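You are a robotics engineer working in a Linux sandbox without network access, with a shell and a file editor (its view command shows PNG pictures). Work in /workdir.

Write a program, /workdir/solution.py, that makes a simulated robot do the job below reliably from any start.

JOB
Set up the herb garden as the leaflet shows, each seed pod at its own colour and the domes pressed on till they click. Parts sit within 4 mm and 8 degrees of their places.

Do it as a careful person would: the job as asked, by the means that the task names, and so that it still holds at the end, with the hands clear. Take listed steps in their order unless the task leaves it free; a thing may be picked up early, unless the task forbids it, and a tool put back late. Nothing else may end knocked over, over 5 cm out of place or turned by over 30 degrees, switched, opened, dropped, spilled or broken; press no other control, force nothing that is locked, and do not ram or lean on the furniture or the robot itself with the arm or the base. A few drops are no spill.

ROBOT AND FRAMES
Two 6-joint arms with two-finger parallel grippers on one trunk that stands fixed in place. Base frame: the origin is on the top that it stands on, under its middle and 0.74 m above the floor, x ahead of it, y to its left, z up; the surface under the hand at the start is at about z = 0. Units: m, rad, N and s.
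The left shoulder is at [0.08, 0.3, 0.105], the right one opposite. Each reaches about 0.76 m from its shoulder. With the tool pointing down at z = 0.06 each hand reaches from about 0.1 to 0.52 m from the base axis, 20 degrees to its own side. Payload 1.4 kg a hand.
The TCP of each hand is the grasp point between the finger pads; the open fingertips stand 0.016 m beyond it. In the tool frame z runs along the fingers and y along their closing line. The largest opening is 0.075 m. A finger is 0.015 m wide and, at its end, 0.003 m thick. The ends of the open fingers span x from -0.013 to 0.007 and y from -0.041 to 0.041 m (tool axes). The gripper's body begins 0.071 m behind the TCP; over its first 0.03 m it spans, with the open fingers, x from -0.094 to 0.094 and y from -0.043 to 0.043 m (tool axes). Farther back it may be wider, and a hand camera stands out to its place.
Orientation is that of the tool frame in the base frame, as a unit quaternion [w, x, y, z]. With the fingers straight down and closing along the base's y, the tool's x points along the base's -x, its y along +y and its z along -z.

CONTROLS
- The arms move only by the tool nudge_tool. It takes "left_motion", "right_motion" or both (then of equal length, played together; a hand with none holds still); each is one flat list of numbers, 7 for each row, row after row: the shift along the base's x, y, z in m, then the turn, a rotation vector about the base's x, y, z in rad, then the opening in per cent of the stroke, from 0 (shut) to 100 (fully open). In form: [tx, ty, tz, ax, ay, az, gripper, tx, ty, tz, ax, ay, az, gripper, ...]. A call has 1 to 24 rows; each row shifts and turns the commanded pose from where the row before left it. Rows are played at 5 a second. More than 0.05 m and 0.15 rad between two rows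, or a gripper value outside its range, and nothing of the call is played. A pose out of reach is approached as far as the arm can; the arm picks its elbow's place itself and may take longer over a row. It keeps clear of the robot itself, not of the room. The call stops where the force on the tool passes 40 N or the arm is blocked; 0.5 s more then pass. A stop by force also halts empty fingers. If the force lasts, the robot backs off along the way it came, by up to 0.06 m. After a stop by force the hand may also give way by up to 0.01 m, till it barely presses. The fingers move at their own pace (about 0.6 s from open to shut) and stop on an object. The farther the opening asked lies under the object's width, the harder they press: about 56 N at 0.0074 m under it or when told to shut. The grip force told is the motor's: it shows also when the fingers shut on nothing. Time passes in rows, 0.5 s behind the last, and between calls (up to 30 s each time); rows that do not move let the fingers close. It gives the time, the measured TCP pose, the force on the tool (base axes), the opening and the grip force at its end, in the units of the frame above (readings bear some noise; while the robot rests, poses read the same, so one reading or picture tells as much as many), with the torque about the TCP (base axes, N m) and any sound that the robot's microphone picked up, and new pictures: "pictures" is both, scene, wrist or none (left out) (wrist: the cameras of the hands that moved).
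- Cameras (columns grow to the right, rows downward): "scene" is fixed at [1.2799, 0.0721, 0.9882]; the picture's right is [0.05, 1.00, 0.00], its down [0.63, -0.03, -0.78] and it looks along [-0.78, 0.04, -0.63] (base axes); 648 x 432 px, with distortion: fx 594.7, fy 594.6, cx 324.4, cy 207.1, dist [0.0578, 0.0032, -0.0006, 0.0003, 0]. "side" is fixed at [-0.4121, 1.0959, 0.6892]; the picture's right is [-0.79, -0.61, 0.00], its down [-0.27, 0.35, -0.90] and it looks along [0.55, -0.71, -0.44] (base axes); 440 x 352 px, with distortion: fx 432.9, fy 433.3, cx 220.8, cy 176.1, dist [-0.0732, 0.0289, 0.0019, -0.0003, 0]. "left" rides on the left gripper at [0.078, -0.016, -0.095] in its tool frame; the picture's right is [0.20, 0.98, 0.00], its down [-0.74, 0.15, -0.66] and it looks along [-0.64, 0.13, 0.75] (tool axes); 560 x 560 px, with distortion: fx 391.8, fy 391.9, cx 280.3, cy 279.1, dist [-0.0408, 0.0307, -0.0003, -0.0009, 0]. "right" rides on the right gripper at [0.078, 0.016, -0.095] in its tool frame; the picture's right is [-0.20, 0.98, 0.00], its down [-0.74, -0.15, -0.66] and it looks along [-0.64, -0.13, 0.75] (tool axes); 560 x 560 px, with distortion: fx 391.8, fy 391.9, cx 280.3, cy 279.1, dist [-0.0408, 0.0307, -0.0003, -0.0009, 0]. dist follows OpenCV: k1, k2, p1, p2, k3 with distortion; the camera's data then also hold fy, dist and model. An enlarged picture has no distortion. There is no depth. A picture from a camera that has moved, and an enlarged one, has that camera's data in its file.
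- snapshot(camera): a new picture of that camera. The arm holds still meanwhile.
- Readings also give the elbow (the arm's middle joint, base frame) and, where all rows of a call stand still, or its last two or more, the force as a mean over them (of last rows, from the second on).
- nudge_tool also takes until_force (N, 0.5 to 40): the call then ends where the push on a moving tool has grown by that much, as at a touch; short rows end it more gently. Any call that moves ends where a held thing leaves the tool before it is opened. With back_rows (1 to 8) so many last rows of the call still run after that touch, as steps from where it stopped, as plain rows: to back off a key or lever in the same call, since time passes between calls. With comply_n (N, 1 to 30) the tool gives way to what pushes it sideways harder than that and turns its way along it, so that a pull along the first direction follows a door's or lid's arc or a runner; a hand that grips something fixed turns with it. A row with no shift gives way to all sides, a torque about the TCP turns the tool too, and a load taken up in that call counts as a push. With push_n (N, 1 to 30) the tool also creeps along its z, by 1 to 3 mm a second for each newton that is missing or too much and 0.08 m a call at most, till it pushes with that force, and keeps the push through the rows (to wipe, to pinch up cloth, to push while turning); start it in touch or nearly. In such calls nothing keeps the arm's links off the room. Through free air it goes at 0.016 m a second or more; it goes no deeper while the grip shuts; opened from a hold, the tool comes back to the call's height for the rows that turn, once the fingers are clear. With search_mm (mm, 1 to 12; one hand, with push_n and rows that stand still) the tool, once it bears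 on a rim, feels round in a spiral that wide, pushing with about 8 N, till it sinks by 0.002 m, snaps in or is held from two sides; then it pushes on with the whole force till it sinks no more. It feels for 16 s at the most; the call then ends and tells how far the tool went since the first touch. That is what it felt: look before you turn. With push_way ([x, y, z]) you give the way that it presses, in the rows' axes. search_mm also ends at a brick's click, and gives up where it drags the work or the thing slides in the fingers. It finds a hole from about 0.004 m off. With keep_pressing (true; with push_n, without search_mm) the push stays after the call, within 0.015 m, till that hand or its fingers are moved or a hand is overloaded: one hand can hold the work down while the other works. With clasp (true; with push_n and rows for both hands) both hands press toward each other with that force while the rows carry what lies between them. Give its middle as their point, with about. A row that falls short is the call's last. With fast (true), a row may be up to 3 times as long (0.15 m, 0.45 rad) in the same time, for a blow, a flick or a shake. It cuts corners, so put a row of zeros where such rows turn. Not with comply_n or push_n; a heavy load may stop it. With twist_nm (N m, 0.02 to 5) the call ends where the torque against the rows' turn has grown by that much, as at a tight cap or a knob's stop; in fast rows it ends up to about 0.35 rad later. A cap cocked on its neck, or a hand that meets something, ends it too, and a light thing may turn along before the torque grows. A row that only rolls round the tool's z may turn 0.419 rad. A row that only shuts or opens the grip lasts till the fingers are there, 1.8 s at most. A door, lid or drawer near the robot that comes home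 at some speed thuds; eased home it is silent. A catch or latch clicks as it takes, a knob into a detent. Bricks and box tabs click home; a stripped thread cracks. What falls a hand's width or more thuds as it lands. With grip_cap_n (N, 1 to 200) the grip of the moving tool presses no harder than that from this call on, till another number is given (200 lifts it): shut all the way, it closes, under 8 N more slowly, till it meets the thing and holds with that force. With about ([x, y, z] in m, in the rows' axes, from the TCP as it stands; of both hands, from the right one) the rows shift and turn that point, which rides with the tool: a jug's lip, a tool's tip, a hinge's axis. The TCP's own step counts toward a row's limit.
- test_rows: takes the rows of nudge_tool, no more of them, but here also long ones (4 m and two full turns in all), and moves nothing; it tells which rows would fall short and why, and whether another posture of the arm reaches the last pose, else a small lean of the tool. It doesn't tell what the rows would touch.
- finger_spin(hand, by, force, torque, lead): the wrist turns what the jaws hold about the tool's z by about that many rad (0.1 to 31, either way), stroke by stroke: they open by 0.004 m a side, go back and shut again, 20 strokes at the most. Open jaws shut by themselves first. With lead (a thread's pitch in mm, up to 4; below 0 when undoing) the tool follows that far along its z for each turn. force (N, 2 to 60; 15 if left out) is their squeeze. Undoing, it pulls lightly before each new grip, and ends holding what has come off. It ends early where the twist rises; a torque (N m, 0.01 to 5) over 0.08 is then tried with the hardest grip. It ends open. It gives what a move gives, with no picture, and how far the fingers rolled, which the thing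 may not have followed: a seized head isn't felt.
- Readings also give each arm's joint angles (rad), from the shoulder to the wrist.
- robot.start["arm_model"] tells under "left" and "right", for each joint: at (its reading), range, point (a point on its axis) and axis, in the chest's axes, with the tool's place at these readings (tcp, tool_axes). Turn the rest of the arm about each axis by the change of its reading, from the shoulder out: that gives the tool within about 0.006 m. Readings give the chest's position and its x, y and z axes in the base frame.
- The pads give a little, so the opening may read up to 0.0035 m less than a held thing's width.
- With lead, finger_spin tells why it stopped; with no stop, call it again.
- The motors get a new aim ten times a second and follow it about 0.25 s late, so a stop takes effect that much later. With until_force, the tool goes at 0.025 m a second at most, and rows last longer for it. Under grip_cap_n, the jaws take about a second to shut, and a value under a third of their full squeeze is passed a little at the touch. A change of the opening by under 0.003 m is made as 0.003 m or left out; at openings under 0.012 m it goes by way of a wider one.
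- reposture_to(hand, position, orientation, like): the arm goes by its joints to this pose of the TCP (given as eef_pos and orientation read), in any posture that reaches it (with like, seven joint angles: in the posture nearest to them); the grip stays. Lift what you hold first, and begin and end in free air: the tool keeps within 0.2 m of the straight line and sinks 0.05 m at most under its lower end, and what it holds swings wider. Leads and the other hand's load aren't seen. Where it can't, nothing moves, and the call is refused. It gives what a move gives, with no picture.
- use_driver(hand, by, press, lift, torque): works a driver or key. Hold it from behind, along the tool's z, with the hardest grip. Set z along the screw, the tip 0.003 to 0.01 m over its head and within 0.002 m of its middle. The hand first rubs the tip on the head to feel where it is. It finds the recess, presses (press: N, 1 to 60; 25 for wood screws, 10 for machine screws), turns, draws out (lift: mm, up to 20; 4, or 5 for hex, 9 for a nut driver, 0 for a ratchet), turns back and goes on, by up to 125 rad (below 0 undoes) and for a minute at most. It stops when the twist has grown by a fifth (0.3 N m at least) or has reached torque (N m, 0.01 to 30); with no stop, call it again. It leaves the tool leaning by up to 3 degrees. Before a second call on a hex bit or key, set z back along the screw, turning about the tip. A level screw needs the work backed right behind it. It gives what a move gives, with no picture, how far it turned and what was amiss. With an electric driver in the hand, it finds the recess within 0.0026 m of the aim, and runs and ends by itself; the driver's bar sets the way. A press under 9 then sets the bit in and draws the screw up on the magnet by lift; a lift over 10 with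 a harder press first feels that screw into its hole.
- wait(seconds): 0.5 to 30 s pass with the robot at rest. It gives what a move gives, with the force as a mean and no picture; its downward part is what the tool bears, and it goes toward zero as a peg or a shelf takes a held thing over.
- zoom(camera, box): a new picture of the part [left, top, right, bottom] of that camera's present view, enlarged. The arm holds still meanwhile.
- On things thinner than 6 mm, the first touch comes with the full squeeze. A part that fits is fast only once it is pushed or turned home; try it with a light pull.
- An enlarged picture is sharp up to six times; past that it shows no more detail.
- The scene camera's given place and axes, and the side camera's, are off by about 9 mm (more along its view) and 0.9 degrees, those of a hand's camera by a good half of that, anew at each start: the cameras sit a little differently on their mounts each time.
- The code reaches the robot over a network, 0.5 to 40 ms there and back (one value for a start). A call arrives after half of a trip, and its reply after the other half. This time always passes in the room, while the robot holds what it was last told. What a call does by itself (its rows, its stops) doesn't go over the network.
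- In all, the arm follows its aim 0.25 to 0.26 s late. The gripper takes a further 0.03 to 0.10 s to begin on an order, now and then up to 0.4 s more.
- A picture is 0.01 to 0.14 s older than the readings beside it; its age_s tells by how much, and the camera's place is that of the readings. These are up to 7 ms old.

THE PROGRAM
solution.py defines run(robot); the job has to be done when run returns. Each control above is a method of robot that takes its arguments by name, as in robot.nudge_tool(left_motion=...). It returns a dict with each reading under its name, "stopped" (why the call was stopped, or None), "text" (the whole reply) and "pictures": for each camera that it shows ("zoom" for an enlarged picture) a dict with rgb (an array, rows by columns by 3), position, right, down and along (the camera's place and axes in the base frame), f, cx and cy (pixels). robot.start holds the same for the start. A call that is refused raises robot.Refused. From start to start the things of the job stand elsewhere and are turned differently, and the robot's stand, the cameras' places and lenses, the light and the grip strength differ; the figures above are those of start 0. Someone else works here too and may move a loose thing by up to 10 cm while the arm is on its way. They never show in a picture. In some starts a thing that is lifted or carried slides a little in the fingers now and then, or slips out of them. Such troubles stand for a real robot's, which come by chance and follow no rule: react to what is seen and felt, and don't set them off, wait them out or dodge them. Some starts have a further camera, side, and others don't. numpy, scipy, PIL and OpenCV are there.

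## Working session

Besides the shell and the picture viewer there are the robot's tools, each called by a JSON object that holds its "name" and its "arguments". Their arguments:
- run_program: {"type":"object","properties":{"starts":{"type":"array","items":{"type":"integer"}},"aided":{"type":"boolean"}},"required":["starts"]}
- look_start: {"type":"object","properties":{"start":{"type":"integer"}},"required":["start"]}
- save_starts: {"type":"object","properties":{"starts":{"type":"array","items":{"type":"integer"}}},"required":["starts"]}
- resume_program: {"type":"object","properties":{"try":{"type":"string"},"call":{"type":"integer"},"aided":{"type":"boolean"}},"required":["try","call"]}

Start 0 reads:
time: 0.0
left_eef_pos: [0.3974, 0.2951, 0.1081]
left_orientation: [-0.008, 0.0, 1.0, -0.003]
left_wrist_force: [-0.7, -0.6, -0.2]
left_wrist_torque: [0.0, 0.0, 0.03]
left_width: 0.0749
left_grip_force: 0.0
left_joint angles: [0.01, 0.442, 0.0, 1.353, 1.361, 1.564, 0.01]
left_elbow: [0.193, 0.2988, 0.3438]
right_eef_pos: [0.3968, -0.2958, 0.1198]
right_orientation: [-0.016, 0.003, 1.0, 0.003]
right_wrist_force: [0.0, 0.3, -0.6]
right_wrist_torque: [0.0, -0.03, -0.02]
right_width: 0.0749
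right_grip_force: 0.1
right_joint angles: [0.007, 0.459, 0.0, 1.285, 1.431, 1.564, 0.012]
right_elbow: [0.1971, -0.299, 0.342]
chest position: [0.0001, -0.0001, 0.105]
chest axes: [[1.0, 0.0, 0.0], [0.0, 1.0, 0.0], [0.0, 0.0, 1.0]]
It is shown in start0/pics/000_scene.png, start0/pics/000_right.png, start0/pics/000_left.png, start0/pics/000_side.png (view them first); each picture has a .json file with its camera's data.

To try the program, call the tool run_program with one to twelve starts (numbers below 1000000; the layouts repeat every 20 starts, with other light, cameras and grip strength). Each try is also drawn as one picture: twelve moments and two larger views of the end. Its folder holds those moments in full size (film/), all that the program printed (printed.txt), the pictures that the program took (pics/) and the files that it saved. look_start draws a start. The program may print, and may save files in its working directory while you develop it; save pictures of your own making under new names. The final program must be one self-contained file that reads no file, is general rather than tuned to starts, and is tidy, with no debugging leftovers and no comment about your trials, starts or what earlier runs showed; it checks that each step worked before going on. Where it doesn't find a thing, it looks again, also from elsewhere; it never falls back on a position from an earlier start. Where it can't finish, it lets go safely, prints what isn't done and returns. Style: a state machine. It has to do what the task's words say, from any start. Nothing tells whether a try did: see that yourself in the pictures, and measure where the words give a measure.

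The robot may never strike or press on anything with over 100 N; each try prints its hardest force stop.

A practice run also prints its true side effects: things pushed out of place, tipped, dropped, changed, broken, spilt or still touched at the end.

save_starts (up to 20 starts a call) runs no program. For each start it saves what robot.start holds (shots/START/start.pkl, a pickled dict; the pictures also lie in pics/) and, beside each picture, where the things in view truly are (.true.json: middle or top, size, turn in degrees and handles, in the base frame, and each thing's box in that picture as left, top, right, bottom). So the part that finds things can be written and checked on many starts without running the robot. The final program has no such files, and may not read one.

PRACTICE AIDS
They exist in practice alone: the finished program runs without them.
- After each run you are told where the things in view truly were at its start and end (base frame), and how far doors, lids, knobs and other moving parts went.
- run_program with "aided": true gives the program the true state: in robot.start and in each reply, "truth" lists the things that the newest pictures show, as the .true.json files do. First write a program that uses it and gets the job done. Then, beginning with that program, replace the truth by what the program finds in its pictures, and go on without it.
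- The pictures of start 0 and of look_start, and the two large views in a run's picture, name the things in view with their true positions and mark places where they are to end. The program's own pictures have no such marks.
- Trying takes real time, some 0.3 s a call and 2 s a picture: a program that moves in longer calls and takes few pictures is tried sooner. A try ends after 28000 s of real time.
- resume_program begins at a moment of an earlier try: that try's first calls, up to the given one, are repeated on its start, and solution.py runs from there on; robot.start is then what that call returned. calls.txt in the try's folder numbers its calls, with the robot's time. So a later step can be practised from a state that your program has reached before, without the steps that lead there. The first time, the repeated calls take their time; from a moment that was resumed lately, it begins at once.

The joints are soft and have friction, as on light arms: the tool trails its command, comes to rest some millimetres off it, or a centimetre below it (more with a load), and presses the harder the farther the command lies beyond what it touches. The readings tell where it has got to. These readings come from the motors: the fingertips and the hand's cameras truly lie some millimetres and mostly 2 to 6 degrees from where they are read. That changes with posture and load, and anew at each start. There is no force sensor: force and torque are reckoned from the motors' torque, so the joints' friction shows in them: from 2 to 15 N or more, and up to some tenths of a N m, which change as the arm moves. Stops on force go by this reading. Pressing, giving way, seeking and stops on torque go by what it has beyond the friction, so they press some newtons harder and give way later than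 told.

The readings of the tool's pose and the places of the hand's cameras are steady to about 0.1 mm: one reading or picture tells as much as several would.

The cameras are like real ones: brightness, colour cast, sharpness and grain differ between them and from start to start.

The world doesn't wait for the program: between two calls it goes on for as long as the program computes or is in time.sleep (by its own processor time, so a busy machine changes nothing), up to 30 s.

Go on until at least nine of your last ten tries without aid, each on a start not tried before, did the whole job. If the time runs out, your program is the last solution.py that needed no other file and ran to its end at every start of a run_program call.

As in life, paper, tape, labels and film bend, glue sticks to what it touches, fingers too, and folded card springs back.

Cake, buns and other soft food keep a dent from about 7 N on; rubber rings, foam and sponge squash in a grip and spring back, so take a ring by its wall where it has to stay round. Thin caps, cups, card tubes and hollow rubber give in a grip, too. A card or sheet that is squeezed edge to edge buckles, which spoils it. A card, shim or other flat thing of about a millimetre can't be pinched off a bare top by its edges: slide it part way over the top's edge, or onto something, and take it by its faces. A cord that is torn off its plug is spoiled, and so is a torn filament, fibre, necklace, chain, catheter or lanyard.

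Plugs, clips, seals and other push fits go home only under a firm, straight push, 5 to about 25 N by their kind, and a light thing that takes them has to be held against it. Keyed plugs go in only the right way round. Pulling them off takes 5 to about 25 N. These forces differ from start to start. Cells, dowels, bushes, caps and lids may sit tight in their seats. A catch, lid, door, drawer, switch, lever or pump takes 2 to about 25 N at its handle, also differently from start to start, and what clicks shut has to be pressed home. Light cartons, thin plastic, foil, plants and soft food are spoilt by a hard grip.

```bash
cd /workdir; ls -laR . | head -60; cat start0/pics/*.json | head -150; nproc; free -g; python3 -V
```

```text
.:
total 16
drwxr-xr-x  4 agent agent 4096 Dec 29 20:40 .
drwxr-xr-x 22 root  root  4096 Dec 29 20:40 ..
drwxr-xr-x  2 agent agent 4096 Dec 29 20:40 pics
drwxr-xr-x  3 agent agent 4096 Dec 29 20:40 start0

./pics:
total 8
drwxr-xr-x 2 agent agent 4096 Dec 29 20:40 .
drwxr-xr-x 4 agent agent 4096 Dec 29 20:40 ..

./start0:
total 12
drwxr-xr-x 3 agent agent 4096 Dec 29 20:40 .
drwxr-xr-x 4 agent agent 4096 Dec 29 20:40 ..
drwxr-xr-x 2 agent agent 4096 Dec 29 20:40 pics

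./start0/pics:
total 1432
drwxr-xr-x 2 agent agent   4096 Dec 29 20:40 .
drwxr-xr-x 3 agent agent   4096 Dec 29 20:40 ..
-rw-r--r-- 1 agent agent    279 Jan  1  1970 000_left.json
-rw-r--r-- 1 agent agent 379449 Jan  1  1970 000_left.png
-rw-r--r-- 1 agent agent    281 Jan  1  1970 000_right.json
-rw-r--r-- 1 agent agent 367135 Jan  1  1970 000_right.png
-rw-r--r-- 1 agent agent    273 Jan  1  1970 000_scene.json
-rw-r--r-- 1 agent agent 406767 Jan  1  1970 000_scene.png
-rw-r--r-- 1 agent agent    279 Jan  1  1970 000_side.json
-rw-r--r-- 1 agent agent 278674 Jan  1  1970 000_side.png
{"position": [0.3207, 0.2791, 0.2047], "right": [-0.2044, 0.9788, -0.0038], "down": [0.7486, 0.1587, 0.6438], "along": [0.6308, 0.1288, -0.7652], "f": 391.8, "cx": 280.3, "cy": 279.1, "fy": 391.9, "dist": [-0.0408, 0.0307, -0.0003, -0.0009, 0], "model": "radial", "age_s": 0.049}{"position": [0.3228, -0.2805, 0.2175], "right": [0.2071, 0.9784, -0.0005], "down": [0.7589, -0.1603, 0.6312], "along": [0.6174, -0.1312, -0.7756], "f": 391.8, "cx": 280.3, "cy": 279.1, "fy": 391.9, "dist": [-0.0408, 0.0307, -0.0003, -0.0009, 0], "model": "radial", "age_s": 0.035}{"position": [1.2799, 0.0721, 0.9882], "right": [0.0455, 0.999, 0.0], "down": [0.6256, -0.0285, -0.7796], "along": [-0.7788, 0.0355, -0.6262], "f": 594.7, "cx": 324.4, "cy": 207.1, "fy": 594.6, "dist": [0.0578, 0.0032, -0.0006, 0.0003, 0], "model": "radial", "age_s": 0.07}{"position": [-0.4121, 1.0959, 0.6892], "right": [-0.7925, -0.6098, 0.0], "down": [-0.2656, 0.3452, -0.9002], "along": [0.5489, -0.7134, -0.4356], "f": 432.9, "cx": 220.8, "cy": 176.1, "fy": 433.3, "dist": [-0.0732, 0.0289, 0.0019, -0.0003, 0], "model": "radial", "age_s": 0.039}2
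               total        used        free      shared  buff/cache   available
Mem:               3           0           3           0           0           3
Swap:              0           0           0
Python 3.13.15
```

View /workdir/start0/pics/000_scene.png

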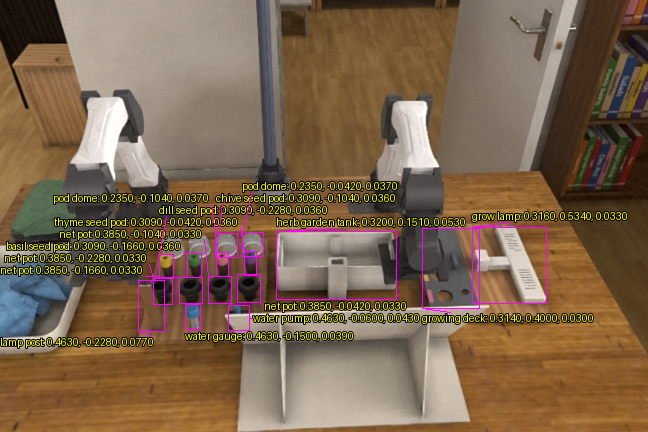

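View /workdir/start0/pics/000_right.png

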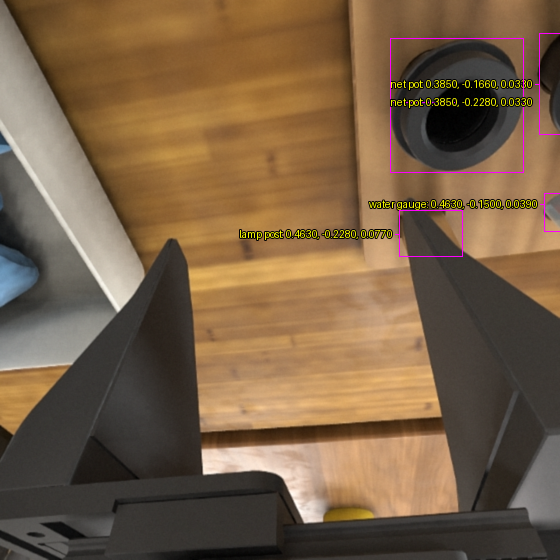

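View /workdir/start0/pics/000_left.png

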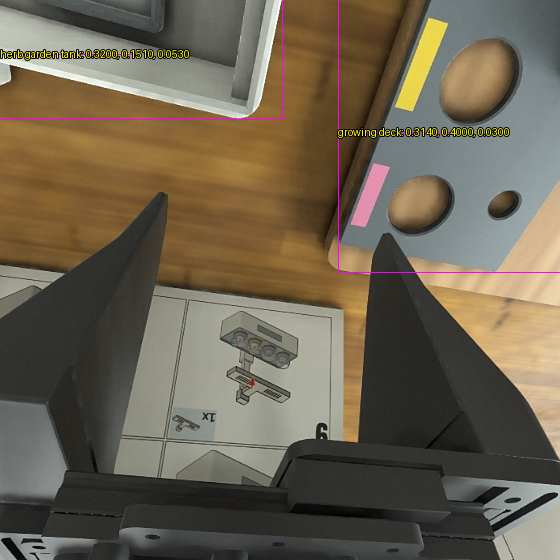

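View /workdir/start0/pics/000_side.png

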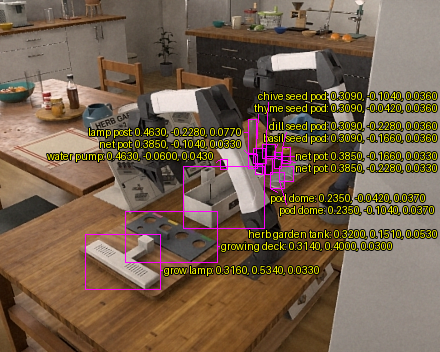

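{"name": "save_starts", "arguments": {"starts": [0,1,2,3,4,5,6,7,8,9,10,11,12,13,14,15,16,17,18,19]}}

```text
shots/0: start.pkl, pics/000_scene.true.json, pics/000_right.true.json, pics/000_left.true.json, pics/000_side.true.json
shots/1: start.pkl, pics/000_scene.true.json, pics/000_right.true.json, pics/000_left.true.json, pics/000_side.true.json
shots/2: start.pkl, pics/000_scene.true.json, pics/000_right.true.json, pics/000_left.true.json, pics/000_side.true.json
shots/3: start.pkl, pics/000_scene.true.json, pics/000_right.true.json, pics/000_left.true.json, pics/000_side.true.json
shots/4: start.pkl, pics/000_scene.true.json, pics/000_right.true.json, pics/000_left.true.json, pics/000_side.true.json
shots/5: start.pkl, pics/000_scene.true.json, pics/000_right.true.json, pics/000_left.true.json, pics/000_side.true.json
shots/6: start.pkl, pics/000_scene.true.json, pics/000_right.true.json, pics/000_left.true.json, pics/000_side.true.json
shots/7: start.pkl, pics/000_scene.true.json, pics/000_right.true.json, pics/000_left.true.json, pics/000_side.true.json
shots/8: start.pkl, pics/000_scene.true.json, pics/000_right.true.json, pics/000_left.true.json, pics/000_side.true.json
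shots/9: start.pkl, pics/000_scene.true.json, pics/000_right.true.json, pics/000_left.true.json, pics/000_side.true.json
shots/10: start.pkl, pics/000_scene.true.json, pics/000_right.true.json, pics/000_left.true.json, pics/000_side.true.json
shots/11: start.pkl, pics/000_scene.true.json, pics/000_right.true.json, pics/000_left.true.json, pics/000_side.true.json
shots/12: start.pkl, pics/000_scene.true.json, pics/000_right.true.json, pics/000_left.true.json, pics/000_side.true.json
shots/13: start.pkl, pics/000_scene.true.json, pics/000_right.true.json, pics/000_left.true.json, pics/000_side.true.json
shots/14: start.pkl, pics/000_scene.true.json, pics/000_right.true.json, pics/000_left.true.json, pics/000_side.true.json
shots/15: start.pkl, pics/000_scene.true.json, pics/000_right.true.json, pics/000_left.true.json, pics/000_side.true.json
shots/16: start.pkl, pics/000_scene.true.json, pics/000_right.true.json, pics/000_left.true.json, pics/000_side.true.json
shots/17: start.pkl, pics/000_scene.true.json, pics/000_right.true.json, pics/000_left.true.json, pics/000_side.true.json
shots/18: start.pkl, pics/000_scene.true.json, pics/000_right.true.json, pics/000_left.true.json, pics/000_side.true.json
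shots/19: start.pkl, pics/000_scene.true.json, pics/000_right.true.json, pics/000_left.true.json, pics/000_side.true.json
```

```bash
cd /workdir; ls -R shots/0; cat shots/0/pics/000_scene.true.json; echo; python3 -c "
import pickle
s=pickle.load(open('shots/0/start.pkl','rb'))
for k,v in s.items():
    if k=='pictures':
        for c,p in v.items(): print(c,{a:(b.shape if hasattr(b,'shape') and a=='rgb' else b) for a,b in p.items()})
    else: print(k,':',v)
"
```

```text
shots/0:
pics
start.pkl

shots/0/pics:
000_left.json
000_left.png
000_left.true.json
000_right.json
000_right.png
000_right.true.json
000_scene.json
000_scene.png
000_scene.true.json
000_side.json
000_side.png
000_side.true.json
{"time_s": 0.0, "things": [{"name": "herb garden tank", "centre": [0.32, 0.151, 0.053], "size": [0.266, 0.143, 0.105], "yaw": -92.0, "tilt": 0, "foot_top_z": [0.0, 0.105], "box": [276, 231, 396, 299]}, {"name": "water pump", "centre": [0.463, -0.06, 0.043], "size": [0.04, 0.03, 0.054], "yaw": -90.0, "tilt": 0, "foot_top_z": [0.016, 0.07], "box": [228, 305, 249, 330]}, {"name": "growing deck", "centre": [0.314, 0.4, 0.03], "size": [0.257, 0.106, 0.028], "yaw": -1.0, "tilt": 0, "foot_top_z": [0.016, 0.044], "box": [422, 228, 479, 308]}, {"name": "water gauge", "centre": [0.463, -0.15, 0.039], "size": [0.025, 0.025, 0.069], "yaw": -90.0, "tilt": 0, "foot_top_z": [0.004, 0.073], "box": [185, 304, 200, 329]}, {"name": "net pot", "centre": [0.385, -0.042, 0.033], "size": [0.048, 0.046, 0.058], "yaw": -90.0, "tilt": 0, "foot_top_z": [0.004, 0.062], "box": [237, 274, 260, 302]}, {"name": "basil seed pod", "centre": [0.309, -0.166, 0.036], "size": [0.024, 0.023, 0.064], "yaw": -90.0, "tilt": 0, "foot_top_z": [0.004, 0.068], "box": [187, 253, 201, 277]}, {"name": "net pot", "centre": [0.385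, -0.104, 0.033], "size": [0.048, 0.046, 0.058], "yaw": -90.0, "tilt": 0, "foot_top_z": [0.004, 0.062], "box": [208, 276, 231, 303]}, {"name": "thyme seed pod", "centre": [0.309, -0.042, 0.036], "size": [0.024, 0.023, 0.064], "yaw": -90.0, "tilt": 0, "foot_top_z": [0.004, 0.068], "box": [244, 251, 256, 275]}, {"name": "net pot", "centre": [0.385, -0.166, 0.033], "size": [0.048, 0.046, 0.058], "yaw": -90.0, "tilt": 0, "foot_top_z": [0.004, 0.062], "box": [179, 277, 202, 303]}, {"name": "dill seed pod", "centre": [0.309, -0.228, 0.036], "size": [0.024, 0.023, 0.064], "yaw": -90.0, "tilt": 0, "foot_top_z": [0.004, 0.068], "box": [159, 254, 173, 278]}, {"name": "net pot", "centre": [0.385, -0.228, 0.033], "size": [0.048, 0.046, 0.058], "yaw": -90.0, "tilt": 0, "foot_top_z": [0.004, 0.062], "box": [153, 278, 172, 304]}, {"name": "chive seed pod", "centre": [0.309, -0.104, 0.036], "size": [0.024, 0.023, 0.064], "yaw": -90.0, "tilt": 0, "foot_top_z": [0.004, 0.068], "box": [216, 252, 228, 276]}, {"name": "lamp post", "centre": [0.463, -0.228, 0.077], "size": [0.024, 0.014, 0.145], "yaw": -90.0, "tilt": 0, "foot_top_z": [0.004, 0.149], "box": [138, 280, 164, 331]}, {"name": "grow lamp", "centre": [0.316, 0.534, 0.033], "size": [0.236, 0.125, 0.034], "yaw": 179.0, "tilt": 0, "foot_top_z": [0.016, 0.05], "box": [472, 227, 546, 303]}, {"name": "pod dome", "centre": [0.235, -0.042, 0.037], "size": [0.048, 0.048, 0.042], "yaw": -90.0, "tilt": 0, "foot_top_z": [0.016, 0.058], "box": [242, 232, 263, 256]}, {"name": "pod dome", "centre": [0.235, -0.104, 0.037], "size": [0.048, 0.048, 0.042], "yaw": -90.0, "tilt": 0, "foot_top_z": [0.016, 0.058], "box": [215, 233, 237, 257]}]}
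stopped : None
text : time: 0.0
left_eef_pos: [0.3974, 0.2951, 0.1081]
left_orientation: [-0.008, 0.0, 1.0, -0.003]
left_wrist_force: [-0.7, -0.6, -0.2]
left_wrist_torque: [0.0, 0.0, 0.03]
left_width: 0.0749
left_grip_force: 0.0
left_joint angles: [0.01, 0.442, 0.0, 1.353, 1.361, 1.564, 0.01]
left_elbow: [0.193, 0.2988, 0.3438]
right_eef_pos: [0.3968, -0.2958, 0.1198]
right_orientation: [-0.016, 0.003, 1.0, 0.003]
right_wrist_force: [0.0, 0.3, -0.6]
right_wrist_torque: [0.0, -0.03, -0.02]
right_width: 0.0749
right_grip_force: 0.1
right_joint angles: [0.007, 0.459, 0.0, 1.285, 1.431, 1.564, 0.012]
right_elbow: [0.1971, -0.299, 0.342]
chest position: [0.0001, -0.0001, 0.105]
chest axes: [[1.0, 0.0, 0.0], [0.0, 1.0, 0.0], [0.0, 0.0, 1.0]]
time : 0.0
left_eef_pos : [0.3974, 0.2951, 0.1081]
left_orientation : [-0.008, 0.0, 1.0, -0.003]
left_wrist_force : [-0.7, -0.6, -0.2]
left_wrist_torque : [0.0, 0.0, 0.03]
left_width : 0.0749
left_grip_force : 0.0
left_joint angles : [0.01, 0.442, 0.0, 1.353, 1.361, 1.564, 0.01]
left_elbow : [0.193, 0.2988, 0.3438]
right_eef_pos : [0.3968, -0.2958, 0.1198]
right_orientation : [-0.016, 0.003, 1.0, 0.003]
right_wrist_force : [0.0, 0.3, -0.6]
right_wrist_torque : [0.0, -0.03, -0.02]
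right_width : 0.0749
right_grip_force : 0.1
right_joint angles : [0.007, 0.459, 0.0, 1.285, 1.431, 1.564, 0.012]
right_elbow : [0.1971, -0.299, 0.342]
chest position : [0.0001, -0.0001, 0.105]
chest axes : [[1.0, 0.0, 0.0], [0.0, 1.0, 0.0], [0.0, 0.0, 1.0]]
scene {'position': array([1.2799, 0.0721, 0.9882]), 'right': array([0.0455, 0.999 , 0.    ]), 'down': array([ 0.6256, -0.0285, -0.7796]), 'along': array([-0.7788,  0.0355, -0.6262]), 'f': 594.7, 'cx': 324.4, 'cy': 207.1, 'fy': 594.6, 'dist': array([ 0.0578,  0.0032, -0.0006,  0.0003,  0.    ]), 'model': 'radial', 'age_s': 0.07, 'rgb': (432, 648, 3)}
right {'position': array([ 0.3228, -0.2805,  0.2175]), 'right': array([ 2.071e-01,  9.784e-01, -5.000e-04]), 'down': array([ 0.7589, -0.1603,  0.6312]), 'along': array([ 0.6174, -0.1312, -0.7756]), 'f': 391.8, 'cx': 280.3, 'cy': 279.1, 'fy': 391.9, 'dist': array([-0.0408,  0.0307, -0.0003, -0.0009,  0.    ]), 'model': 'radial', 'age_s': 0.035, 'rgb': (560, 560, 3)}
left {'position': array([0.3207, 0.2791, 0.2047]), 'right': array([-0.2044,  0.9788, -0.0038]), 'down': array([0.7486, 0.1587, 0.6438]), 'along': array([ 0.6308,  0.1288, -0.7652]), 'f': 391.8, 'cx': 280.3, 'cy': 279.1, 'fy': 391.9, 'dist': array([-0.0408,  0.0307, -0.0003, -0.0009,  0.    ]), 'model': 'radial', 'age_s': 0.049, 'rgb': (560, 560, 3)}
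side {'position': array([-0.4121,  1.0959,  0.6892]), 'right': array([-0.7925, -0.6098,  0.    ]), 'down': array([-0.2656,  0.3452, -0.9002]), 'along': array([ 0.5489, -0.7134, -0.4356]), 'f': 432.9, 'cx': 220.8, 'cy': 176.1, 'fy': 433.3, 'dist': array([-0.0732,  0.0289,  0.0019, -0.0003,  0.    ]), 'model': 'radial', 'age_s': 0.039, 'rgb': (352, 440, 3)}
arm_model : {'left': {'at': [0.0096, 0.44192, 0.0, 1.35315, 1.36205, 1.56347, 0.00977], 'range': [[-2.58309, 3.01942], [-1.53589, 2.05949], [0.0, 0.0], [0.03491, 3.05433], [-1.53589, 1.53589], [0.03491, 3.10669], [-2.05949, 2.05949]], 'point': [[0.06, 0.3, -0.0409], [0.08, 0.2998, 0.0], [0.08, 0.2998, 0.0], [0.1929, 0.2987, 0.2387], [0.4451, 0.2963, 0.2427], [0.4834, 0.2959, 0.1681], [0.4434, 0.296, 0.1334]], 'axis': [[0.0, 0.0, -1.0], [0.0096, 1.0, 0.0], [0.0, 0.0, 0.0], [0.0096, 1.0, 0.0], [0.0096, 1.0, 0.0], [0.9998, -0.0096, -0.0154], [0.0155, 0.0073, 0.9999]], 'slides': [False, False, False, False, False, False, False], 'tcp': [0.3974, 0.2951, 0.0031], 'tool_axes': [[-0.9999, -0.0002, 0.0155], [-0.0003, 1.0, -0.0073], [-0.0155, -0.0073, -0.9999]]}, 'right': {'at': [0.00733, 0.45937, 0.0, 1.28421, 1.43065, 1.56416, 0.01274], 'range': [[-2.58309, 3.01942], [-1.53589, 2.05949], [0.0, 0.0], [0.03491, 3.05433], [-1.53589, 1.53589], [0.03491, 3.10669], [-2.05949, 2.05949]], 'point': [[0.06, -0.3, -0.0409], [0.08, -0.2998, 0.0], [0.08, -0.2998, 0.0], [0.197, -0.299, 0.2367], [0.4487, -0.2971, 0.2537], [0.4858, -0.2969, 0.1784], [0.4451, -0.297, 0.1444]], 'axis': [[0.0, 0.0, 1.0], [-0.0073, 1.0, 0.0], [0.0, 0.0, 0.0], [-0.0073, 1.0, 0.0], [-0.0073, 1.0, 0.0], [-0.9994, -0.0073, 0.0326], [-0.0326, 0.0063, -0.9994]], 'slides': [False, False, False, False, False, False, False], 'tcp': [0.3969, -0.2959, 0.0149], 'tool_axes': [[-0.9995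, 0.0054, 0.0327], [0.0056, 1.0, 0.0061], [-0.0326, 0.0063, -0.9994]]}}
```

```bash
cd /workdir; cat > t1.py <<'E'
import json,glob
for s in range(20):
    d={}
    for f in glob.glob(f'shots/{s}/pics/*.true.json'):
        for t in json.load(open(f))['things']:
            d[(t['name'],tuple(t['centre']))]=t
    print('==',s, sorted(x.split('/')[-1][4:-4] for x in glob.glob(f'shots/{s}/pics/*.png')))
    for k in sorted(d):
        t=d[k]; print('  ',t['name'],t['centre'],t['size'],t['yaw'],t['foot_top_z'], {a:b for a,b in t.items() if a not in('name','centre','size','yaw','foot_top_z','box','tilt')} or '')
E
python3 t1.py | head -150
python3 -c "
from PIL import Image
for k in range(4):
    W=Image.new('RGB',(648*3,432*2))
    for i in range(5):
        W.paste(Image.open(f'shots/{k*5+i}/pics/000_scene.png'),(648*(i%3),432*(i//3)))
    W.save(f'pics/m{k}.png')
"
```

```text
== 0 ['left', 'right', 'scene', 'side']
   basil seed pod [0.309, -0.166, 0.036] [0.024, 0.023, 0.064] -90.0 [0.004, 0.068] 
   chive seed pod [0.309, -0.104, 0.036] [0.024, 0.023, 0.064] -90.0 [0.004, 0.068] 
   dill seed pod [0.309, -0.228, 0.036] [0.024, 0.023, 0.064] -90.0 [0.004, 0.068] 
   grow lamp [0.316, 0.534, 0.033] [0.236, 0.125, 0.034] 179.0 [0.016, 0.05] 
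   growing deck [0.314, 0.4, 0.03] [0.257, 0.106, 0.028] -1.0 [0.016, 0.044] 
   herb garden tank [0.32, 0.151, 0.053] [0.266, 0.143, 0.105] -92.0 [0.0, 0.105] 
   lamp post [0.463, -0.228, 0.077] [0.024, 0.014, 0.145] -90.0 [0.004, 0.149] 
   net pot [0.385, -0.228, 0.033] [0.048, 0.046, 0.058] -90.0 [0.004, 0.062] 
   net pot [0.385, -0.166, 0.033] [0.048, 0.046, 0.058] -90.0 [0.004, 0.062] 
   net pot [0.385, -0.104, 0.033] [0.048, 0.046, 0.058] -90.0 [0.004, 0.062] 
   net pot [0.385, -0.042, 0.033] [0.048, 0.046, 0.058] -90.0 [0.004, 0.062] 
   pod dome [0.235, -0.104, 0.037] [0.048, 0.048, 0.042] -90.0 [0.016, 0.058] 
   pod dome [0.235, -0.042, 0.037] [0.048, 0.048, 0.042] -90.0 [0.016, 0.058] 
   thyme seed pod [0.309, -0.042, 0.036] [0.024, 0.023, 0.064] -90.0 [0.004, 0.068] 
   water gauge [0.463, -0.15, 0.039] [0.025, 0.025, 0.069] -90.0 [0.004, 0.073] 
   water pump [0.463, -0.06, 0.043] [0.04, 0.03, 0.054] -90.0 [0.016, 0.07] 
== 1 ['left', 'right', 'scene', 'side']
   basil seed pod [0.309, -0.166, 0.036] [0.024, 0.023, 0.064] -90.0 [0.004, 0.068] 
   chive seed pod [0.309, -0.104, 0.036] [0.024, 0.023, 0.064] -90.0 [0.004, 0.068] 
   dill seed pod [0.309, -0.228, 0.036] [0.024, 0.023, 0.064] -90.0 [0.004, 0.068] 
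   grow lamp [0.316, 0.545, 0.033] [0.236, 0.125, 0.034] -179.0 [0.016, 0.05] 
   growing deck [0.318, 0.411, 0.03] [0.257, 0.106, 0.028] 1.0 [0.016, 0.044] 
   herb garden tank [0.324, 0.176, 0.053] [0.266, 0.143, 0.105] -89.0 [0.0, 0.105] 
   lamp post [0.463, -0.228, 0.077] [0.024, 0.014, 0.145] -90.0 [0.004, 0.149] 
   net pot [0.385, -0.228, 0.033] [0.048, 0.046, 0.058] -90.0 [0.004, 0.062] 
   net pot [0.385, -0.166, 0.033] [0.048, 0.046, 0.058] -90.0 [0.004, 0.062] 
   net pot [0.385, -0.104, 0.033] [0.048, 0.046, 0.058] -90.0 [0.004, 0.062] 
   net pot [0.385, -0.042, 0.033] [0.048, 0.046, 0.058] -90.0 [0.004, 0.062] 
   pod dome [0.235, -0.104, 0.037] [0.048, 0.048, 0.042] -90.0 [0.016, 0.058] 
   pod dome [0.235, -0.042, 0.037] [0.048, 0.048, 0.042] -90.0 [0.016, 0.058] 
   thyme seed pod [0.309, -0.042, 0.036] [0.024, 0.023, 0.064] -90.0 [0.004, 0.068] 
   water gauge [0.463, -0.15, 0.039] [0.025, 0.025, 0.069] -90.0 [0.004, 0.073] 
   water pump [0.463, -0.06, 0.043] [0.04, 0.03, 0.054] -90.0 [0.016, 0.07] 
== 2 ['left', 'right', 'scene', 'side']
   basil seed pod [0.309, -0.166, 0.036] [0.024, 0.023, 0.064] -90.0 [0.004, 0.068] 
   chive seed pod [0.309, -0.104, 0.036] [0.024, 0.023, 0.064] -90.0 [0.004, 0.068] 
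   dill seed pod [0.309, -0.228, 0.036] [0.024, 0.023, 0.064] -90.0 [0.004, 0.068] 
   grow lamp [0.32, 0.543, 0.033] [0.236, 0.125, 0.034] -172.0 [0.016, 0.05] 
   growing deck [0.338, 0.409, 0.03] [0.257, 0.106, 0.028] 8.0 [0.016, 0.044] 
   herb garden tank [0.312, 0.165, 0.053] [0.266, 0.143, 0.105] -92.0 [0.0, 0.105] 
   lamp post [0.463, -0.228, 0.077] [0.024, 0.014, 0.145] -90.0 [0.004, 0.149] 
   net pot [0.385, -0.228, 0.033] [0.048, 0.046, 0.058] -90.0 [0.004, 0.062] 
   net pot [0.385, -0.166, 0.033] [0.048, 0.046, 0.058] -90.0 [0.004, 0.062] 
   net pot [0.385, -0.104, 0.033] [0.048, 0.046, 0.058] -90.0 [0.004, 0.062] 
   net pot [0.385, -0.042, 0.033] [0.048, 0.046, 0.058] -90.0 [0.004, 0.062] 
   pod dome [0.235, -0.104, 0.037] [0.048, 0.048, 0.042] -90.0 [0.016, 0.058] 
   pod dome [0.235, -0.042, 0.037] [0.048, 0.048, 0.042] -90.0 [0.016, 0.058] 
   thyme seed pod [0.309, -0.042, 0.036] [0.024, 0.023, 0.064] -90.0 [0.004, 0.068] 
   water gauge [0.463, -0.15, 0.039] [0.025, 0.025, 0.069] -90.0 [0.004, 0.073] 
   water pump [0.463, -0.06, 0.043] [0.04, 0.03, 0.054] -90.0 [0.016, 0.07] 
== 3 ['left', 'right', 'scene', 'side']
   basil seed pod [0.309, -0.166, 0.036] [0.024, 0.023, 0.064] -90.0 [0.004, 0.068] 
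   chive seed pod [0.309, -0.104, 0.036] [0.024, 0.023, 0.064] -90.0 [0.004, 0.068] 
   dill seed pod [0.309, -0.228, 0.036] [0.024, 0.023, 0.064] -90.0 [0.004, 0.068] 
   grow lamp [0.316, 0.503, 0.033] [0.236, 0.125, 0.034] -179.0 [0.016, 0.05] 
   growing deck [0.317, 0.369, 0.03] [0.257, 0.106, 0.028] 1.0 [0.016, 0.044] 
   herb garden tank [0.33, 0.153, 0.053] [0.266, 0.143, 0.105] -92.0 [0.0, 0.105] 
   lamp post [0.463, -0.228, 0.077] [0.024, 0.014, 0.145] -90.0 [0.004, 0.149] 
   net pot [0.385, -0.228, 0.033] [0.048, 0.046, 0.058] -90.0 [0.004, 0.062] 
   net pot [0.385, -0.166, 0.033] [0.048, 0.046, 0.058] -90.0 [0.004, 0.062] 
   net pot [0.385, -0.104, 0.033] [0.048, 0.046, 0.058] -90.0 [0.004, 0.062] 
   net pot [0.385, -0.042, 0.033] [0.048, 0.046, 0.058] -90.0 [0.004, 0.062] 
   pod dome [0.235, -0.104, 0.037] [0.048, 0.048, 0.042] -90.0 [0.016, 0.058] 
   pod dome [0.235, -0.042, 0.037] [0.048, 0.048, 0.042] -90.0 [0.016, 0.058] 
   thyme seed pod [0.309, -0.042, 0.036] [0.024, 0.023, 0.064] -90.0 [0.004, 0.068] 
   water gauge [0.463, -0.15, 0.039] [0.025, 0.025, 0.069] -90.0 [0.004, 0.073] 
   water pump [0.463, -0.06, 0.043] [0.04, 0.03, 0.054] -90.0 [0.016, 0.07] 
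== 4 ['left', 'right', 'scene', 'side']
   basil seed pod [0.309, -0.166, 0.036] [0.024, 0.023, 0.064] -90.0 [0.004, 0.068] 
   chive seed pod [0.309, -0.104, 0.036] [0.024, 0.023, 0.064] -90.0 [0.004, 0.068] 
   dill seed pod [0.309, -0.228, 0.036] [0.024, 0.023, 0.064] -90.0 [0.004, 0.068] 
   grow lamp [0.328, 0.53, 0.033] [0.236, 0.125, 0.034] 177.0 [0.016, 0.05] 
   growing deck [0.321, 0.396, 0.03] [0.257, 0.106, 0.028] -3.0 [0.016, 0.044] 
   herb garden tank [0.354, 0.159, 0.053] [0.266, 0.143, 0.105] -91.0 [0.0, 0.105] 
   lamp post [0.463, -0.228, 0.077] [0.024, 0.014, 0.145] -90.0 [0.004, 0.149] 
   net pot [0.385, -0.228, 0.033] [0.048, 0.046, 0.058] -90.0 [0.004, 0.062] 
   net pot [0.385, -0.166, 0.033] [0.048, 0.046, 0.058] -90.0 [0.004, 0.062] 
   net pot [0.385, -0.104, 0.033] [0.048, 0.046, 0.058] -90.0 [0.004, 0.062] 
   net pot [0.385, -0.042, 0.033] [0.048, 0.046, 0.058] -90.0 [0.004, 0.062] 
   pod dome [0.235, -0.104, 0.037] [0.048, 0.048, 0.042] -90.0 [0.016, 0.058] 
   pod dome [0.235, -0.042, 0.037] [0.048, 0.048, 0.042] -90.0 [0.016, 0.058] 
   thyme seed pod [0.309, -0.042, 0.036] [0.024, 0.023, 0.064] -90.0 [0.004, 0.068] 
   water gauge [0.463, -0.15, 0.039] [0.025, 0.025, 0.069] -90.0 [0.004, 0.073] 
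   water pump [0.463, -0.06, 0.043] [0.04, 0.03, 0.054] -90.0 [0.016, 0.07] 
== 5 ['left', 'right', 'scene', 'side']
   basil seed pod [0.309, -0.166, 0.036] [0.024, 0.023, 0.064] -90.0 [0.004, 0.068] 
   chive seed pod [0.309, -0.104, 0.036] [0.024, 0.023, 0.064] -90.0 [0.004, 0.068] 
   dill seed pod [0.309, -0.228, 0.036] [0.024, 0.023, 0.064] -90.0 [0.004, 0.068] 
   grow lamp [0.327, 0.532, 0.033] [0.236, 0.125, 0.034] -177.0 [0.016, 0.05] 
   growing deck [0.335, 0.398, 0.03] [0.257, 0.106, 0.028] 3.0 [0.016, 0.044] 
   herb garden tank [0.32, 0.162, 0.053] [0.266, 0.143, 0.105] -82.0 [0.0, 0.105] 
   lamp post [0.463, -0.228, 0.077] [0.024, 0.014, 0.145] -90.0 [0.004, 0.149] 
   net pot [0.385, -0.228, 0.033] [0.048, 0.046, 0.058] -90.0 [0.004, 0.062] 
   net pot [0.385, -0.166, 0.033] [0.048, 0.046, 0.058] -90.0 [0.004, 0.062] 
   net pot [0.385, -0.104, 0.033] [0.048, 0.046, 0.058] -90.0 [0.004, 0.062] 
   net pot [0.385, -0.042, 0.033] [0.048, 0.046, 0.058] -90.0 [0.004, 0.062] 
   pod dome [0.235, -0.104, 0.037] [0.048, 0.048, 0.042] -90.0 [0.016, 0.058] 
   pod dome [0.235, -0.042, 0.037] [0.048, 0.048, 0.042] -90.0 [0.016, 0.058] 
   thyme seed pod [0.309, -0.042, 0.036] [0.024, 0.023, 0.064] -90.0 [0.004, 0.068] 
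   water gauge [0.463, -0.15, 0.039] [0.025, 0.025, 0.069] -90.0 [0.004, 0.073] 
   water pump [0.463, -0.06, 0.043] [0.04, 0.03, 0.054] -90.0 [0.016, 0.07] 
== 6 ['left', 'right', 'scene', 'side']
   basil seed pod [0.309, -0.166, 0.036] [0.024, 0.023, 0.064] -90.0 [0.004, 0.068] 
   chive seed pod [0.309, -0.104, 0.036] [0.024, 0.023, 0.064] -90.0 [0.004, 0.068] 
   dill seed pod [0.309, -0.228, 0.036] [0.024, 0.023, 0.064] -90.0 [0.004, 0.068] 
   grow lamp [0.332, 0.513, 0.033] [0.236, 0.125, 0.034] -179.0 [0.016, 0.05] 
   growing deck [0.335, 0.379, 0.03] [0.257, 0.106, 0.028] 1.0 [0.016, 0.044] 
   herb garden tank [0.335, 0.153, 0.053] [0.266, 0.143, 0.105] -83.0 [0.0, 0.105] 
   lamp post [0.463, -0.228, 0.077] [0.024, 0.014, 0.145] -90.0 [0.004, 0.149] 
   net pot [0.385, -0.228, 0.033] [0.048, 0.046, 0.058] -90.0 [0.004, 0.062] 
   net pot [0.385, -0.166, 0.033] [0.048, 0.046, 0.058] -90.0 [0.004, 0.062] 
   net pot [0.385, -0.104, 0.033] [0.048, 0.046, 0.058] -90.0 [0.004, 0.062] 
   net pot [0.385, -0.042, 0.033] [0.048, 0.046, 0.058] -90.0 [0.004, 0.062] 
   pod dome [0.235, -0.104, 0.037] [0.048, 0.048, 0.042] -90.0 [0.016, 0.058] 
   pod dome [0.235, -0.042, 0.037] [0.048, 0.048, 0.042] -90.0 [0.016, 0.058] 
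   thyme seed pod [0.309, -0.042, 0.036] [0.024, 0.023, 0.064] -90.0 [0.004, 0.068] 
   water gauge [0.463, -0.15, 0.039] [0.025, 0.025, 0.069] -90.0 [0.004, 0.073] 
   water pump [0.463, -0.06, 0.043] [0.04, 0.03, 0.054] -90.0 [0.016, 0.07] 
== 7 ['left', 'right', 'scene', 'side']
   basil seed pod [0.309, -0.166, 0.036] [0.024, 0.023, 0.064] -90.0 [0.004, 0.068] 
   chive seed pod [0.309, -0.104, 0.036] [0.024, 0.023, 0.064] -90.0 [0.004, 0.068] 
   dill seed pod [0.309, -0.228, 0.036] [0.024, 0.023, 0.064] -90.0 [0.004, 0.068] 
   grow lamp [0.32, 0.541, 0.033] [0.236, 0.125, 0.034] -178.0 [0.016, 0.05] 
   growing deck [0.325, 0.407, 0.03] [0.257, 0.106, 0.028] 2.0 [0.016, 0.044] 
   herb garden tank [0.349, 0.16, 0.053] [0.266, 0.143, 0.105] -90.0 [0.0, 0.105] 
   lamp post [0.463, -0.228, 0.077] [0.024, 0.014, 0.145] -90.0 [0.004, 0.149] 
   net pot [0.385, -0.228, 0.033] [0.048, 0.046, 0.058] -90.0 [0.004, 0.062] 
   net pot [0.385, -0.166, 0.033] [0.048, 0.046, 0.058] -90.0 [0.004, 0.062] 
   net pot [0.385, -0.104, 0.033] [0.048, 0.046, 0.058] -90.0 [0.004, 0.062] 
   net pot [0.385, -0.042, 0.033] [0.048, 0.046, 0.058] -90.0 [0.004, 0.062] 
   pod dome [0.235, -0.104, 0.037] [0.048, 0.048, 0.042] -90.0 [0.016, 0.058] 
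   pod dome [0.235, -0.042, 0.037] [0.048, 0.048, 0.042] -90.0 [0.016, 0.058] 
   thyme seed pod [0.309, -0.042, 0.036] [0.024, 0.023, 0.064] -90.0 [0.004, 0.068] 
   water gauge [0.463, -0.15, 0.039] [0.025, 0.025, 0.069] -90.0 [0.004, 0.073] 
   water pump [0.463, -0.06, 0.043] [0.04, 0.03, 0.054] -90.0 [0.016, 0.07] 
== 8 ['left', 'right', 'scene', 'side']
   basil seed pod [0.309, -0.166, 0.036] [0.024, 0.023, 0.064] -90.0 [0.004, 0.068] 
   chive seed pod [0.309, -0.104, 0.036] [0.024, 0.023, 0.064] -90.0 [0.004, 0.068] 
   dill seed pod [0.309, -0.228, 0.036] [0.024, 0.023, 0.064] -90.0 [0.004, 0.068] 
   grow lamp [0.313, 0.539, 0.033] [0.236, 0.125, 0.034] 177.0 [0.016, 0.05] 
   growing deck [0.306, 0.405, 0.03] [0.257, 0.106, 0.028] -3.0 [0.016, 0.044] 
   herb garden tank [0.34, 0.167, 0.053] [0.266, 0.143, 0.105] -99.0 [0.0, 0.105] 
   lamp post [0.463, -0.228, 0.077] [0.024, 0.014, 0.145] -90.0 [0.004, 0.149] 
   net pot [0.385, -0.228, 0.033] [0.048, 0.046, 0.058] -90.0 [0.004, 0.062] 
   net pot [0.385, -0.166, 0.033] [0.048, 0.046, 0.058] -90.0 [0.004, 0.062] 
   net pot [0.385, -0.104, 0.033] [0.048, 0.046, 0.058] -90.0 [0.004, 0.062] 
   net pot [0.385, -0.042, 0.033] [0.048, 0.046, 0.058] -90.0 [0.004, 0.062] 
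   pod dome [0.235, -0.104, 0.037] [0.048, 0.048, 0.042] -90.0 [0.016, 0.058] 
   pod dome [0.235, -0.042, 0.037] [0.048, 0.048, 0.042] -90.0 [0.016, 0.058] Traceback (most recent call last):
  File "/workdir/t1.py", line 9, in <module>
    t=d[k]; print('  ',t['name'],t['centre'],t['size'],t['yaw'],t['foot_top_z'], {a:b for a,b in t.items() if a not in('name','centre','size','yaw','foot_top_z','box','tilt')} or '')
            ~~~~~^^^^^^^^^^^^^^^^^^^^^^^^^^^^^^^^^^^^^^^^^^^^^^^^^^^^^^^^^^^^^^^^^^^^^^^^^^^^^^^^^^^^^^^^^^^^^^^^^^^^^^^^^^^^^^^^^^^^^^^^^^^^^^^^^^^^^^^^^^^^^^^^^^^^^^^^^^^^^^^^^^^^^
BrokenPipeError: [Errno 32] Broken pipe
```

View /workdir/pics/m0.png

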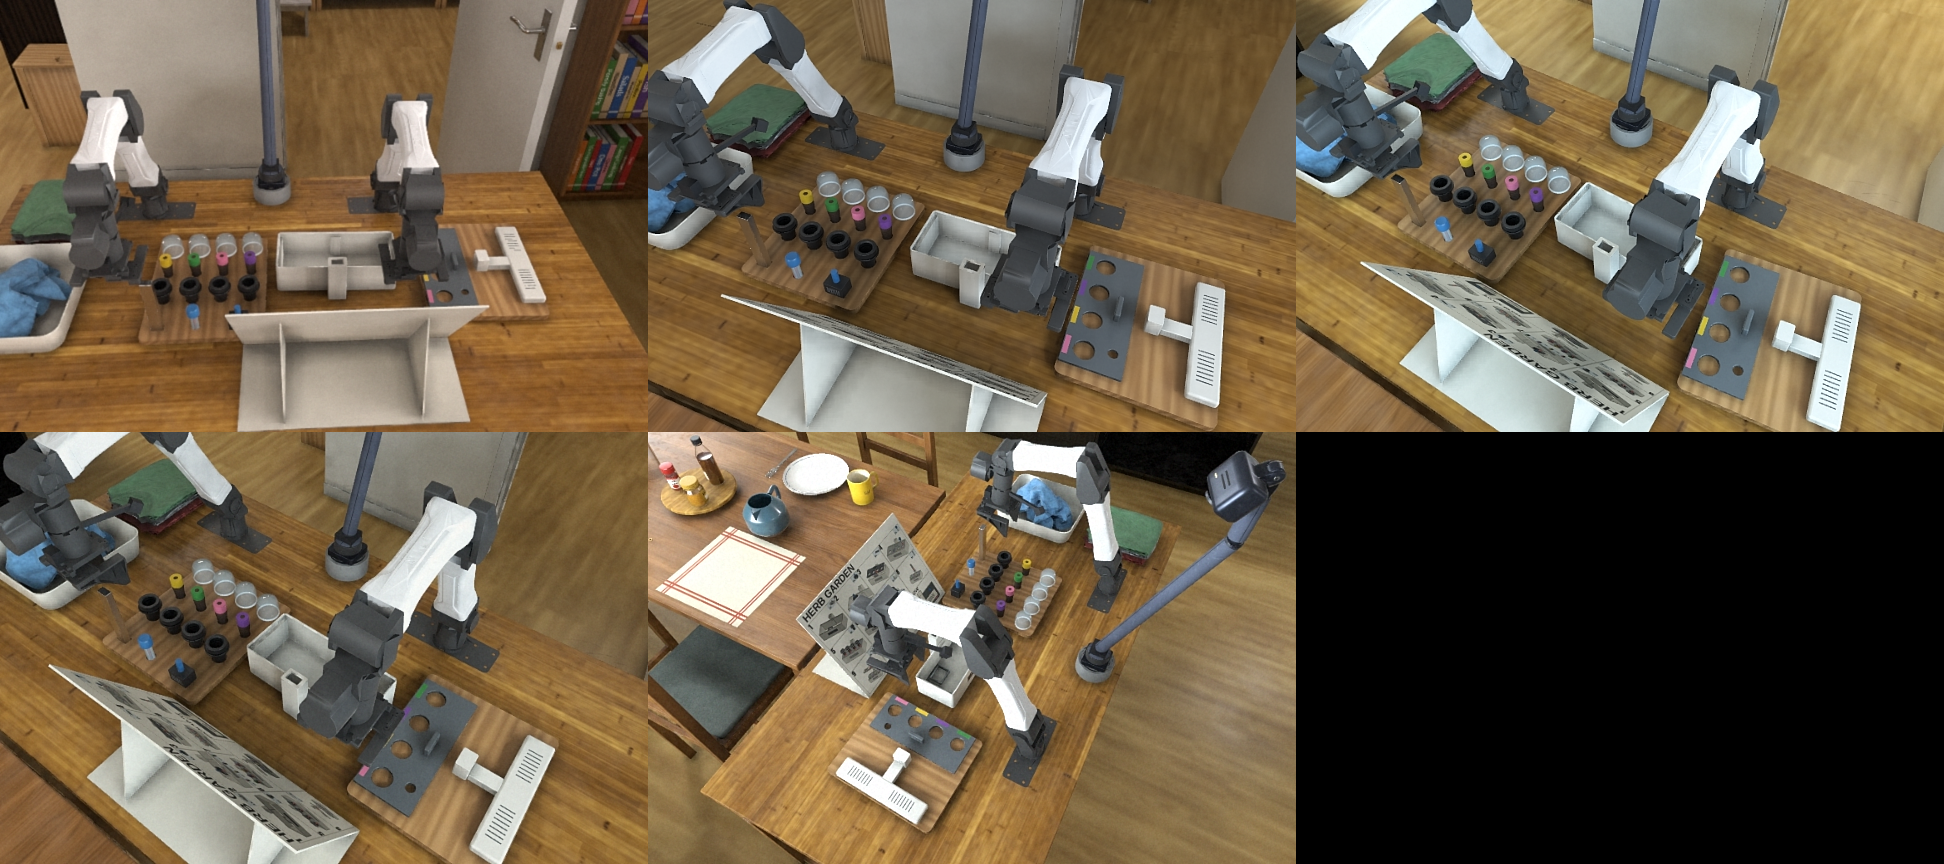

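```bash
cd /workdir; cat > t1.py <<'E'
import json,glob,pickle,numpy as np
for s in range(20):
    d={}
    for f in glob.glob(f'shots/{s}/pics/*.true.json'):
        for t in json.load(open(f))['things']:
            d[(t['name'],tuple(t['centre']))]=t
    st=pickle.load(open(f'shots/{s}/start.pkl','rb'))
    o=[]
    for k in sorted(d):
        t=d[k]
        if t['name'] in('grow lamp','growing deck','herb garden tank','lamp post','basil seed pod'): o.append(f"{t['name'].split()[-1]} {t['centre'][0]:.3f} {t['centre'][1]:.3f} {t['yaw']:.0f}")
    print(s,len(st['pictures']),' | '.join(o), st['pictures']['scene']['position'].round(2), st['left_eef_pos'], st['right_eef_pos'], st['chest position'])
E
python3 t1.py
```

```text
0 4 pod 0.309 -0.166 -90 | lamp 0.316 0.534 179 | deck 0.314 0.400 -1 | tank 0.320 0.151 -92 | post 0.463 -0.228 -90 [1.28 0.07 0.99] [0.3974, 0.2951, 0.1081] [0.3968, -0.2958, 0.1198] [0.0001, -0.0001, 0.105]
1 4 pod 0.309 -0.166 -90 | lamp 0.316 0.545 -179 | deck 0.318 0.411 1 | tank 0.324 0.176 -89 | post 0.463 -0.228 -90 [0.93 0.39 0.83] [0.3966, 0.2951, 0.1125] [0.397, -0.295, 0.1192] [0.0002, 0.0, 0.105]
2 4 pod 0.309 -0.166 -90 | lamp 0.320 0.543 -172 | deck 0.338 0.409 8 | tank 0.312 0.165 -92 | post 0.463 -0.228 -90 [0.82 0.46 0.9 ] [0.3963, 0.2954, 0.1134] [0.3973, -0.2955, 0.1194] [-0.0, -0.0001, 0.105]
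3 4 pod 0.309 -0.166 -90 | lamp 0.316 0.503 -179 | deck 0.317 0.369 1 | tank 0.330 0.153 -92 | post 0.463 -0.228 -90 [0.8  0.5  0.86] [0.3953, 0.2947, 0.1171] [0.3975, -0.2952, 0.1191] [0.0, 0.0001, 0.105]
4 4 pod 0.309 -0.166 -90 | lamp 0.328 0.530 177 | deck 0.321 0.396 -3 | tank 0.354 0.159 -91 | post 0.463 -0.228 -90 [-0.06  0.83  1.21] [0.3931, 0.2953, 0.1241] [0.3993, -0.2959, 0.1266] [0.0, 0.0002, 0.105]
5 4 pod 0.309 -0.166 -90 | lamp 0.327 0.532 -177 | deck 0.335 0.398 3 | tank 0.320 0.162 -82 | post 0.463 -0.228 -90 [0.89 0.46 0.82] [0.3961, 0.2948, 0.1247] [0.3995, -0.2949, 0.126] [-0.0, 0.0, 0.105]
6 4 pod 0.309 -0.166 -90 | lamp 0.332 0.513 -179 | deck 0.335 0.379 1 | tank 0.335 0.153 -83 | post 0.463 -0.228 -90 [0.85 0.19 0.92] [0.3967, 0.2953, 0.1203] [0.3975, -0.2948, 0.1263] [0.0002, 0.0001, 0.1049]
7 4 pod 0.309 -0.166 -90 | lamp 0.320 0.541 -178 | deck 0.325 0.407 2 | tank 0.349 0.160 -90 | post 0.463 -0.228 -90 [1.03 0.16 0.77] [0.397, 0.2955, 0.1125] [0.3965, -0.2949, 0.1192] [0.0001, -0.0002, 0.1049]
8 4 pod 0.309 -0.166 -90 | lamp 0.313 0.539 177 | deck 0.306 0.405 -3 | tank 0.340 0.167 -99 | post 0.463 -0.228 -90 [0.88 0.27 0.92] [0.3952, 0.295, 0.1109] [0.398, -0.2951, 0.1208] [0.0, 0.0001, 0.105]
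9 4 pod 0.309 -0.166 -90 | lamp 0.324 0.525 -178 | deck 0.327 0.390 2 | tank 0.319 0.155 -86 | post 0.463 -0.228 -90 [1.01 0.41 0.69] [0.3971, 0.2957, 0.113] [0.3962, -0.2955, 0.1198] [0.0001, -0.0, 0.1049]
10 4 pod 0.309 -0.166 -90 | lamp 0.329 0.540 176 | deck 0.321 0.406 -4 | tank 0.353 0.152 -87 | post 0.463 -0.228 -90 [1.05 0.31 0.72] [0.398, 0.2955, 0.1141] [0.3974, -0.2951, 0.1189] [-0.0001, 0.0001, 0.1051]
11 4 pod 0.309 -0.166 -90 | lamp 0.323 0.528 -178 | deck 0.327 0.394 2 | tank 0.347 0.162 -97 | post 0.463 -0.228 -90 [0.96 0.   0.83] [0.3929, 0.2954, 0.1174] [0.3938, -0.2955, 0.1236] [0.0, -0.0, 0.1049]
12 4 pod 0.309 -0.166 -90 | lamp 0.334 0.511 -179 | deck 0.337 0.376 1 | tank 0.325 0.159 -95 | post 0.463 -0.228 -90 [0.93 0.28 0.84] [0.3958, 0.2953, 0.1124] [0.3967, -0.2956, 0.1187] [-0.0001, 0.0, 0.105]
13 4 pod 0.309 -0.166 -90 | lamp 0.325 0.529 175 | deck 0.315 0.395 -5 | tank 0.314 0.177 -90 | post 0.463 -0.228 -90 [-0.11 -0.28  0.91] [0.396, 0.2954, 0.1204] [0.3982, -0.2951, 0.126] [-0.0, 0.0, 0.1051]
14 4 pod 0.309 -0.166 -90 | lamp 0.325 0.494 180 | deck 0.324 0.360 0 | tank 0.346 0.149 -92 | post 0.463 -0.228 -90 [1.04 0.14 0.72] [0.3961, 0.2953, 0.1115] [0.3992, -0.2947, 0.1189] [0.0, 0.0, 0.1051]
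15 4 pod 0.309 -0.166 -90 | lamp 0.324 0.519 -180 | deck 0.324 0.385 0 | tank 0.312 0.158 -89 | post 0.463 -0.228 -90 [0.94 0.38 0.79] [0.3964, 0.295, 0.1134] [0.3976, -0.2956, 0.1197] [-0.0001, -0.0001, 0.1051]
16 4 pod 0.309 -0.166 -90 | lamp 0.334 0.519 -179 | deck 0.337 0.384 1 | tank 0.346 0.170 -93 | post 0.463 -0.228 -90 [0.98 0.42 0.75] [0.3971, 0.2948, 0.1126] [0.3963, -0.2953, 0.1197] [-0.0001, -0.0, 0.1049]
17 4 pod 0.309 -0.166 -90 | lamp 0.328 0.533 179 | deck 0.325 0.398 -1 | tank 0.361 0.162 -88 | post 0.463 -0.228 -90 [1.03 0.4  0.71] [0.395, 0.2952, 0.1175] [0.397, -0.2954, 0.1191] [0.0001, 0.0, 0.105]
18 4 pod 0.309 -0.166 -90 | lamp 0.330 0.543 177 | deck 0.323 0.409 -3 | tank 0.365 0.159 -96 | post 0.463 -0.228 -90 [1.08 0.5  1.16] [0.396, 0.2948, 0.1128] [0.3973, -0.2951, 0.1192] [-0.0001, 0.0, 0.1049]
19 4 pod 0.309 -0.166 -90 | lamp 0.321 0.524 173 | deck 0.304 0.391 -7 | tank 0.343 0.156 -89 | post 0.463 -0.228 -90 [0.91 0.44 0.84] [0.3939, 0.2953, 0.1165] [0.3978, -0.2956, 0.1187] [0.0001, 0.0, 0.1051]
```

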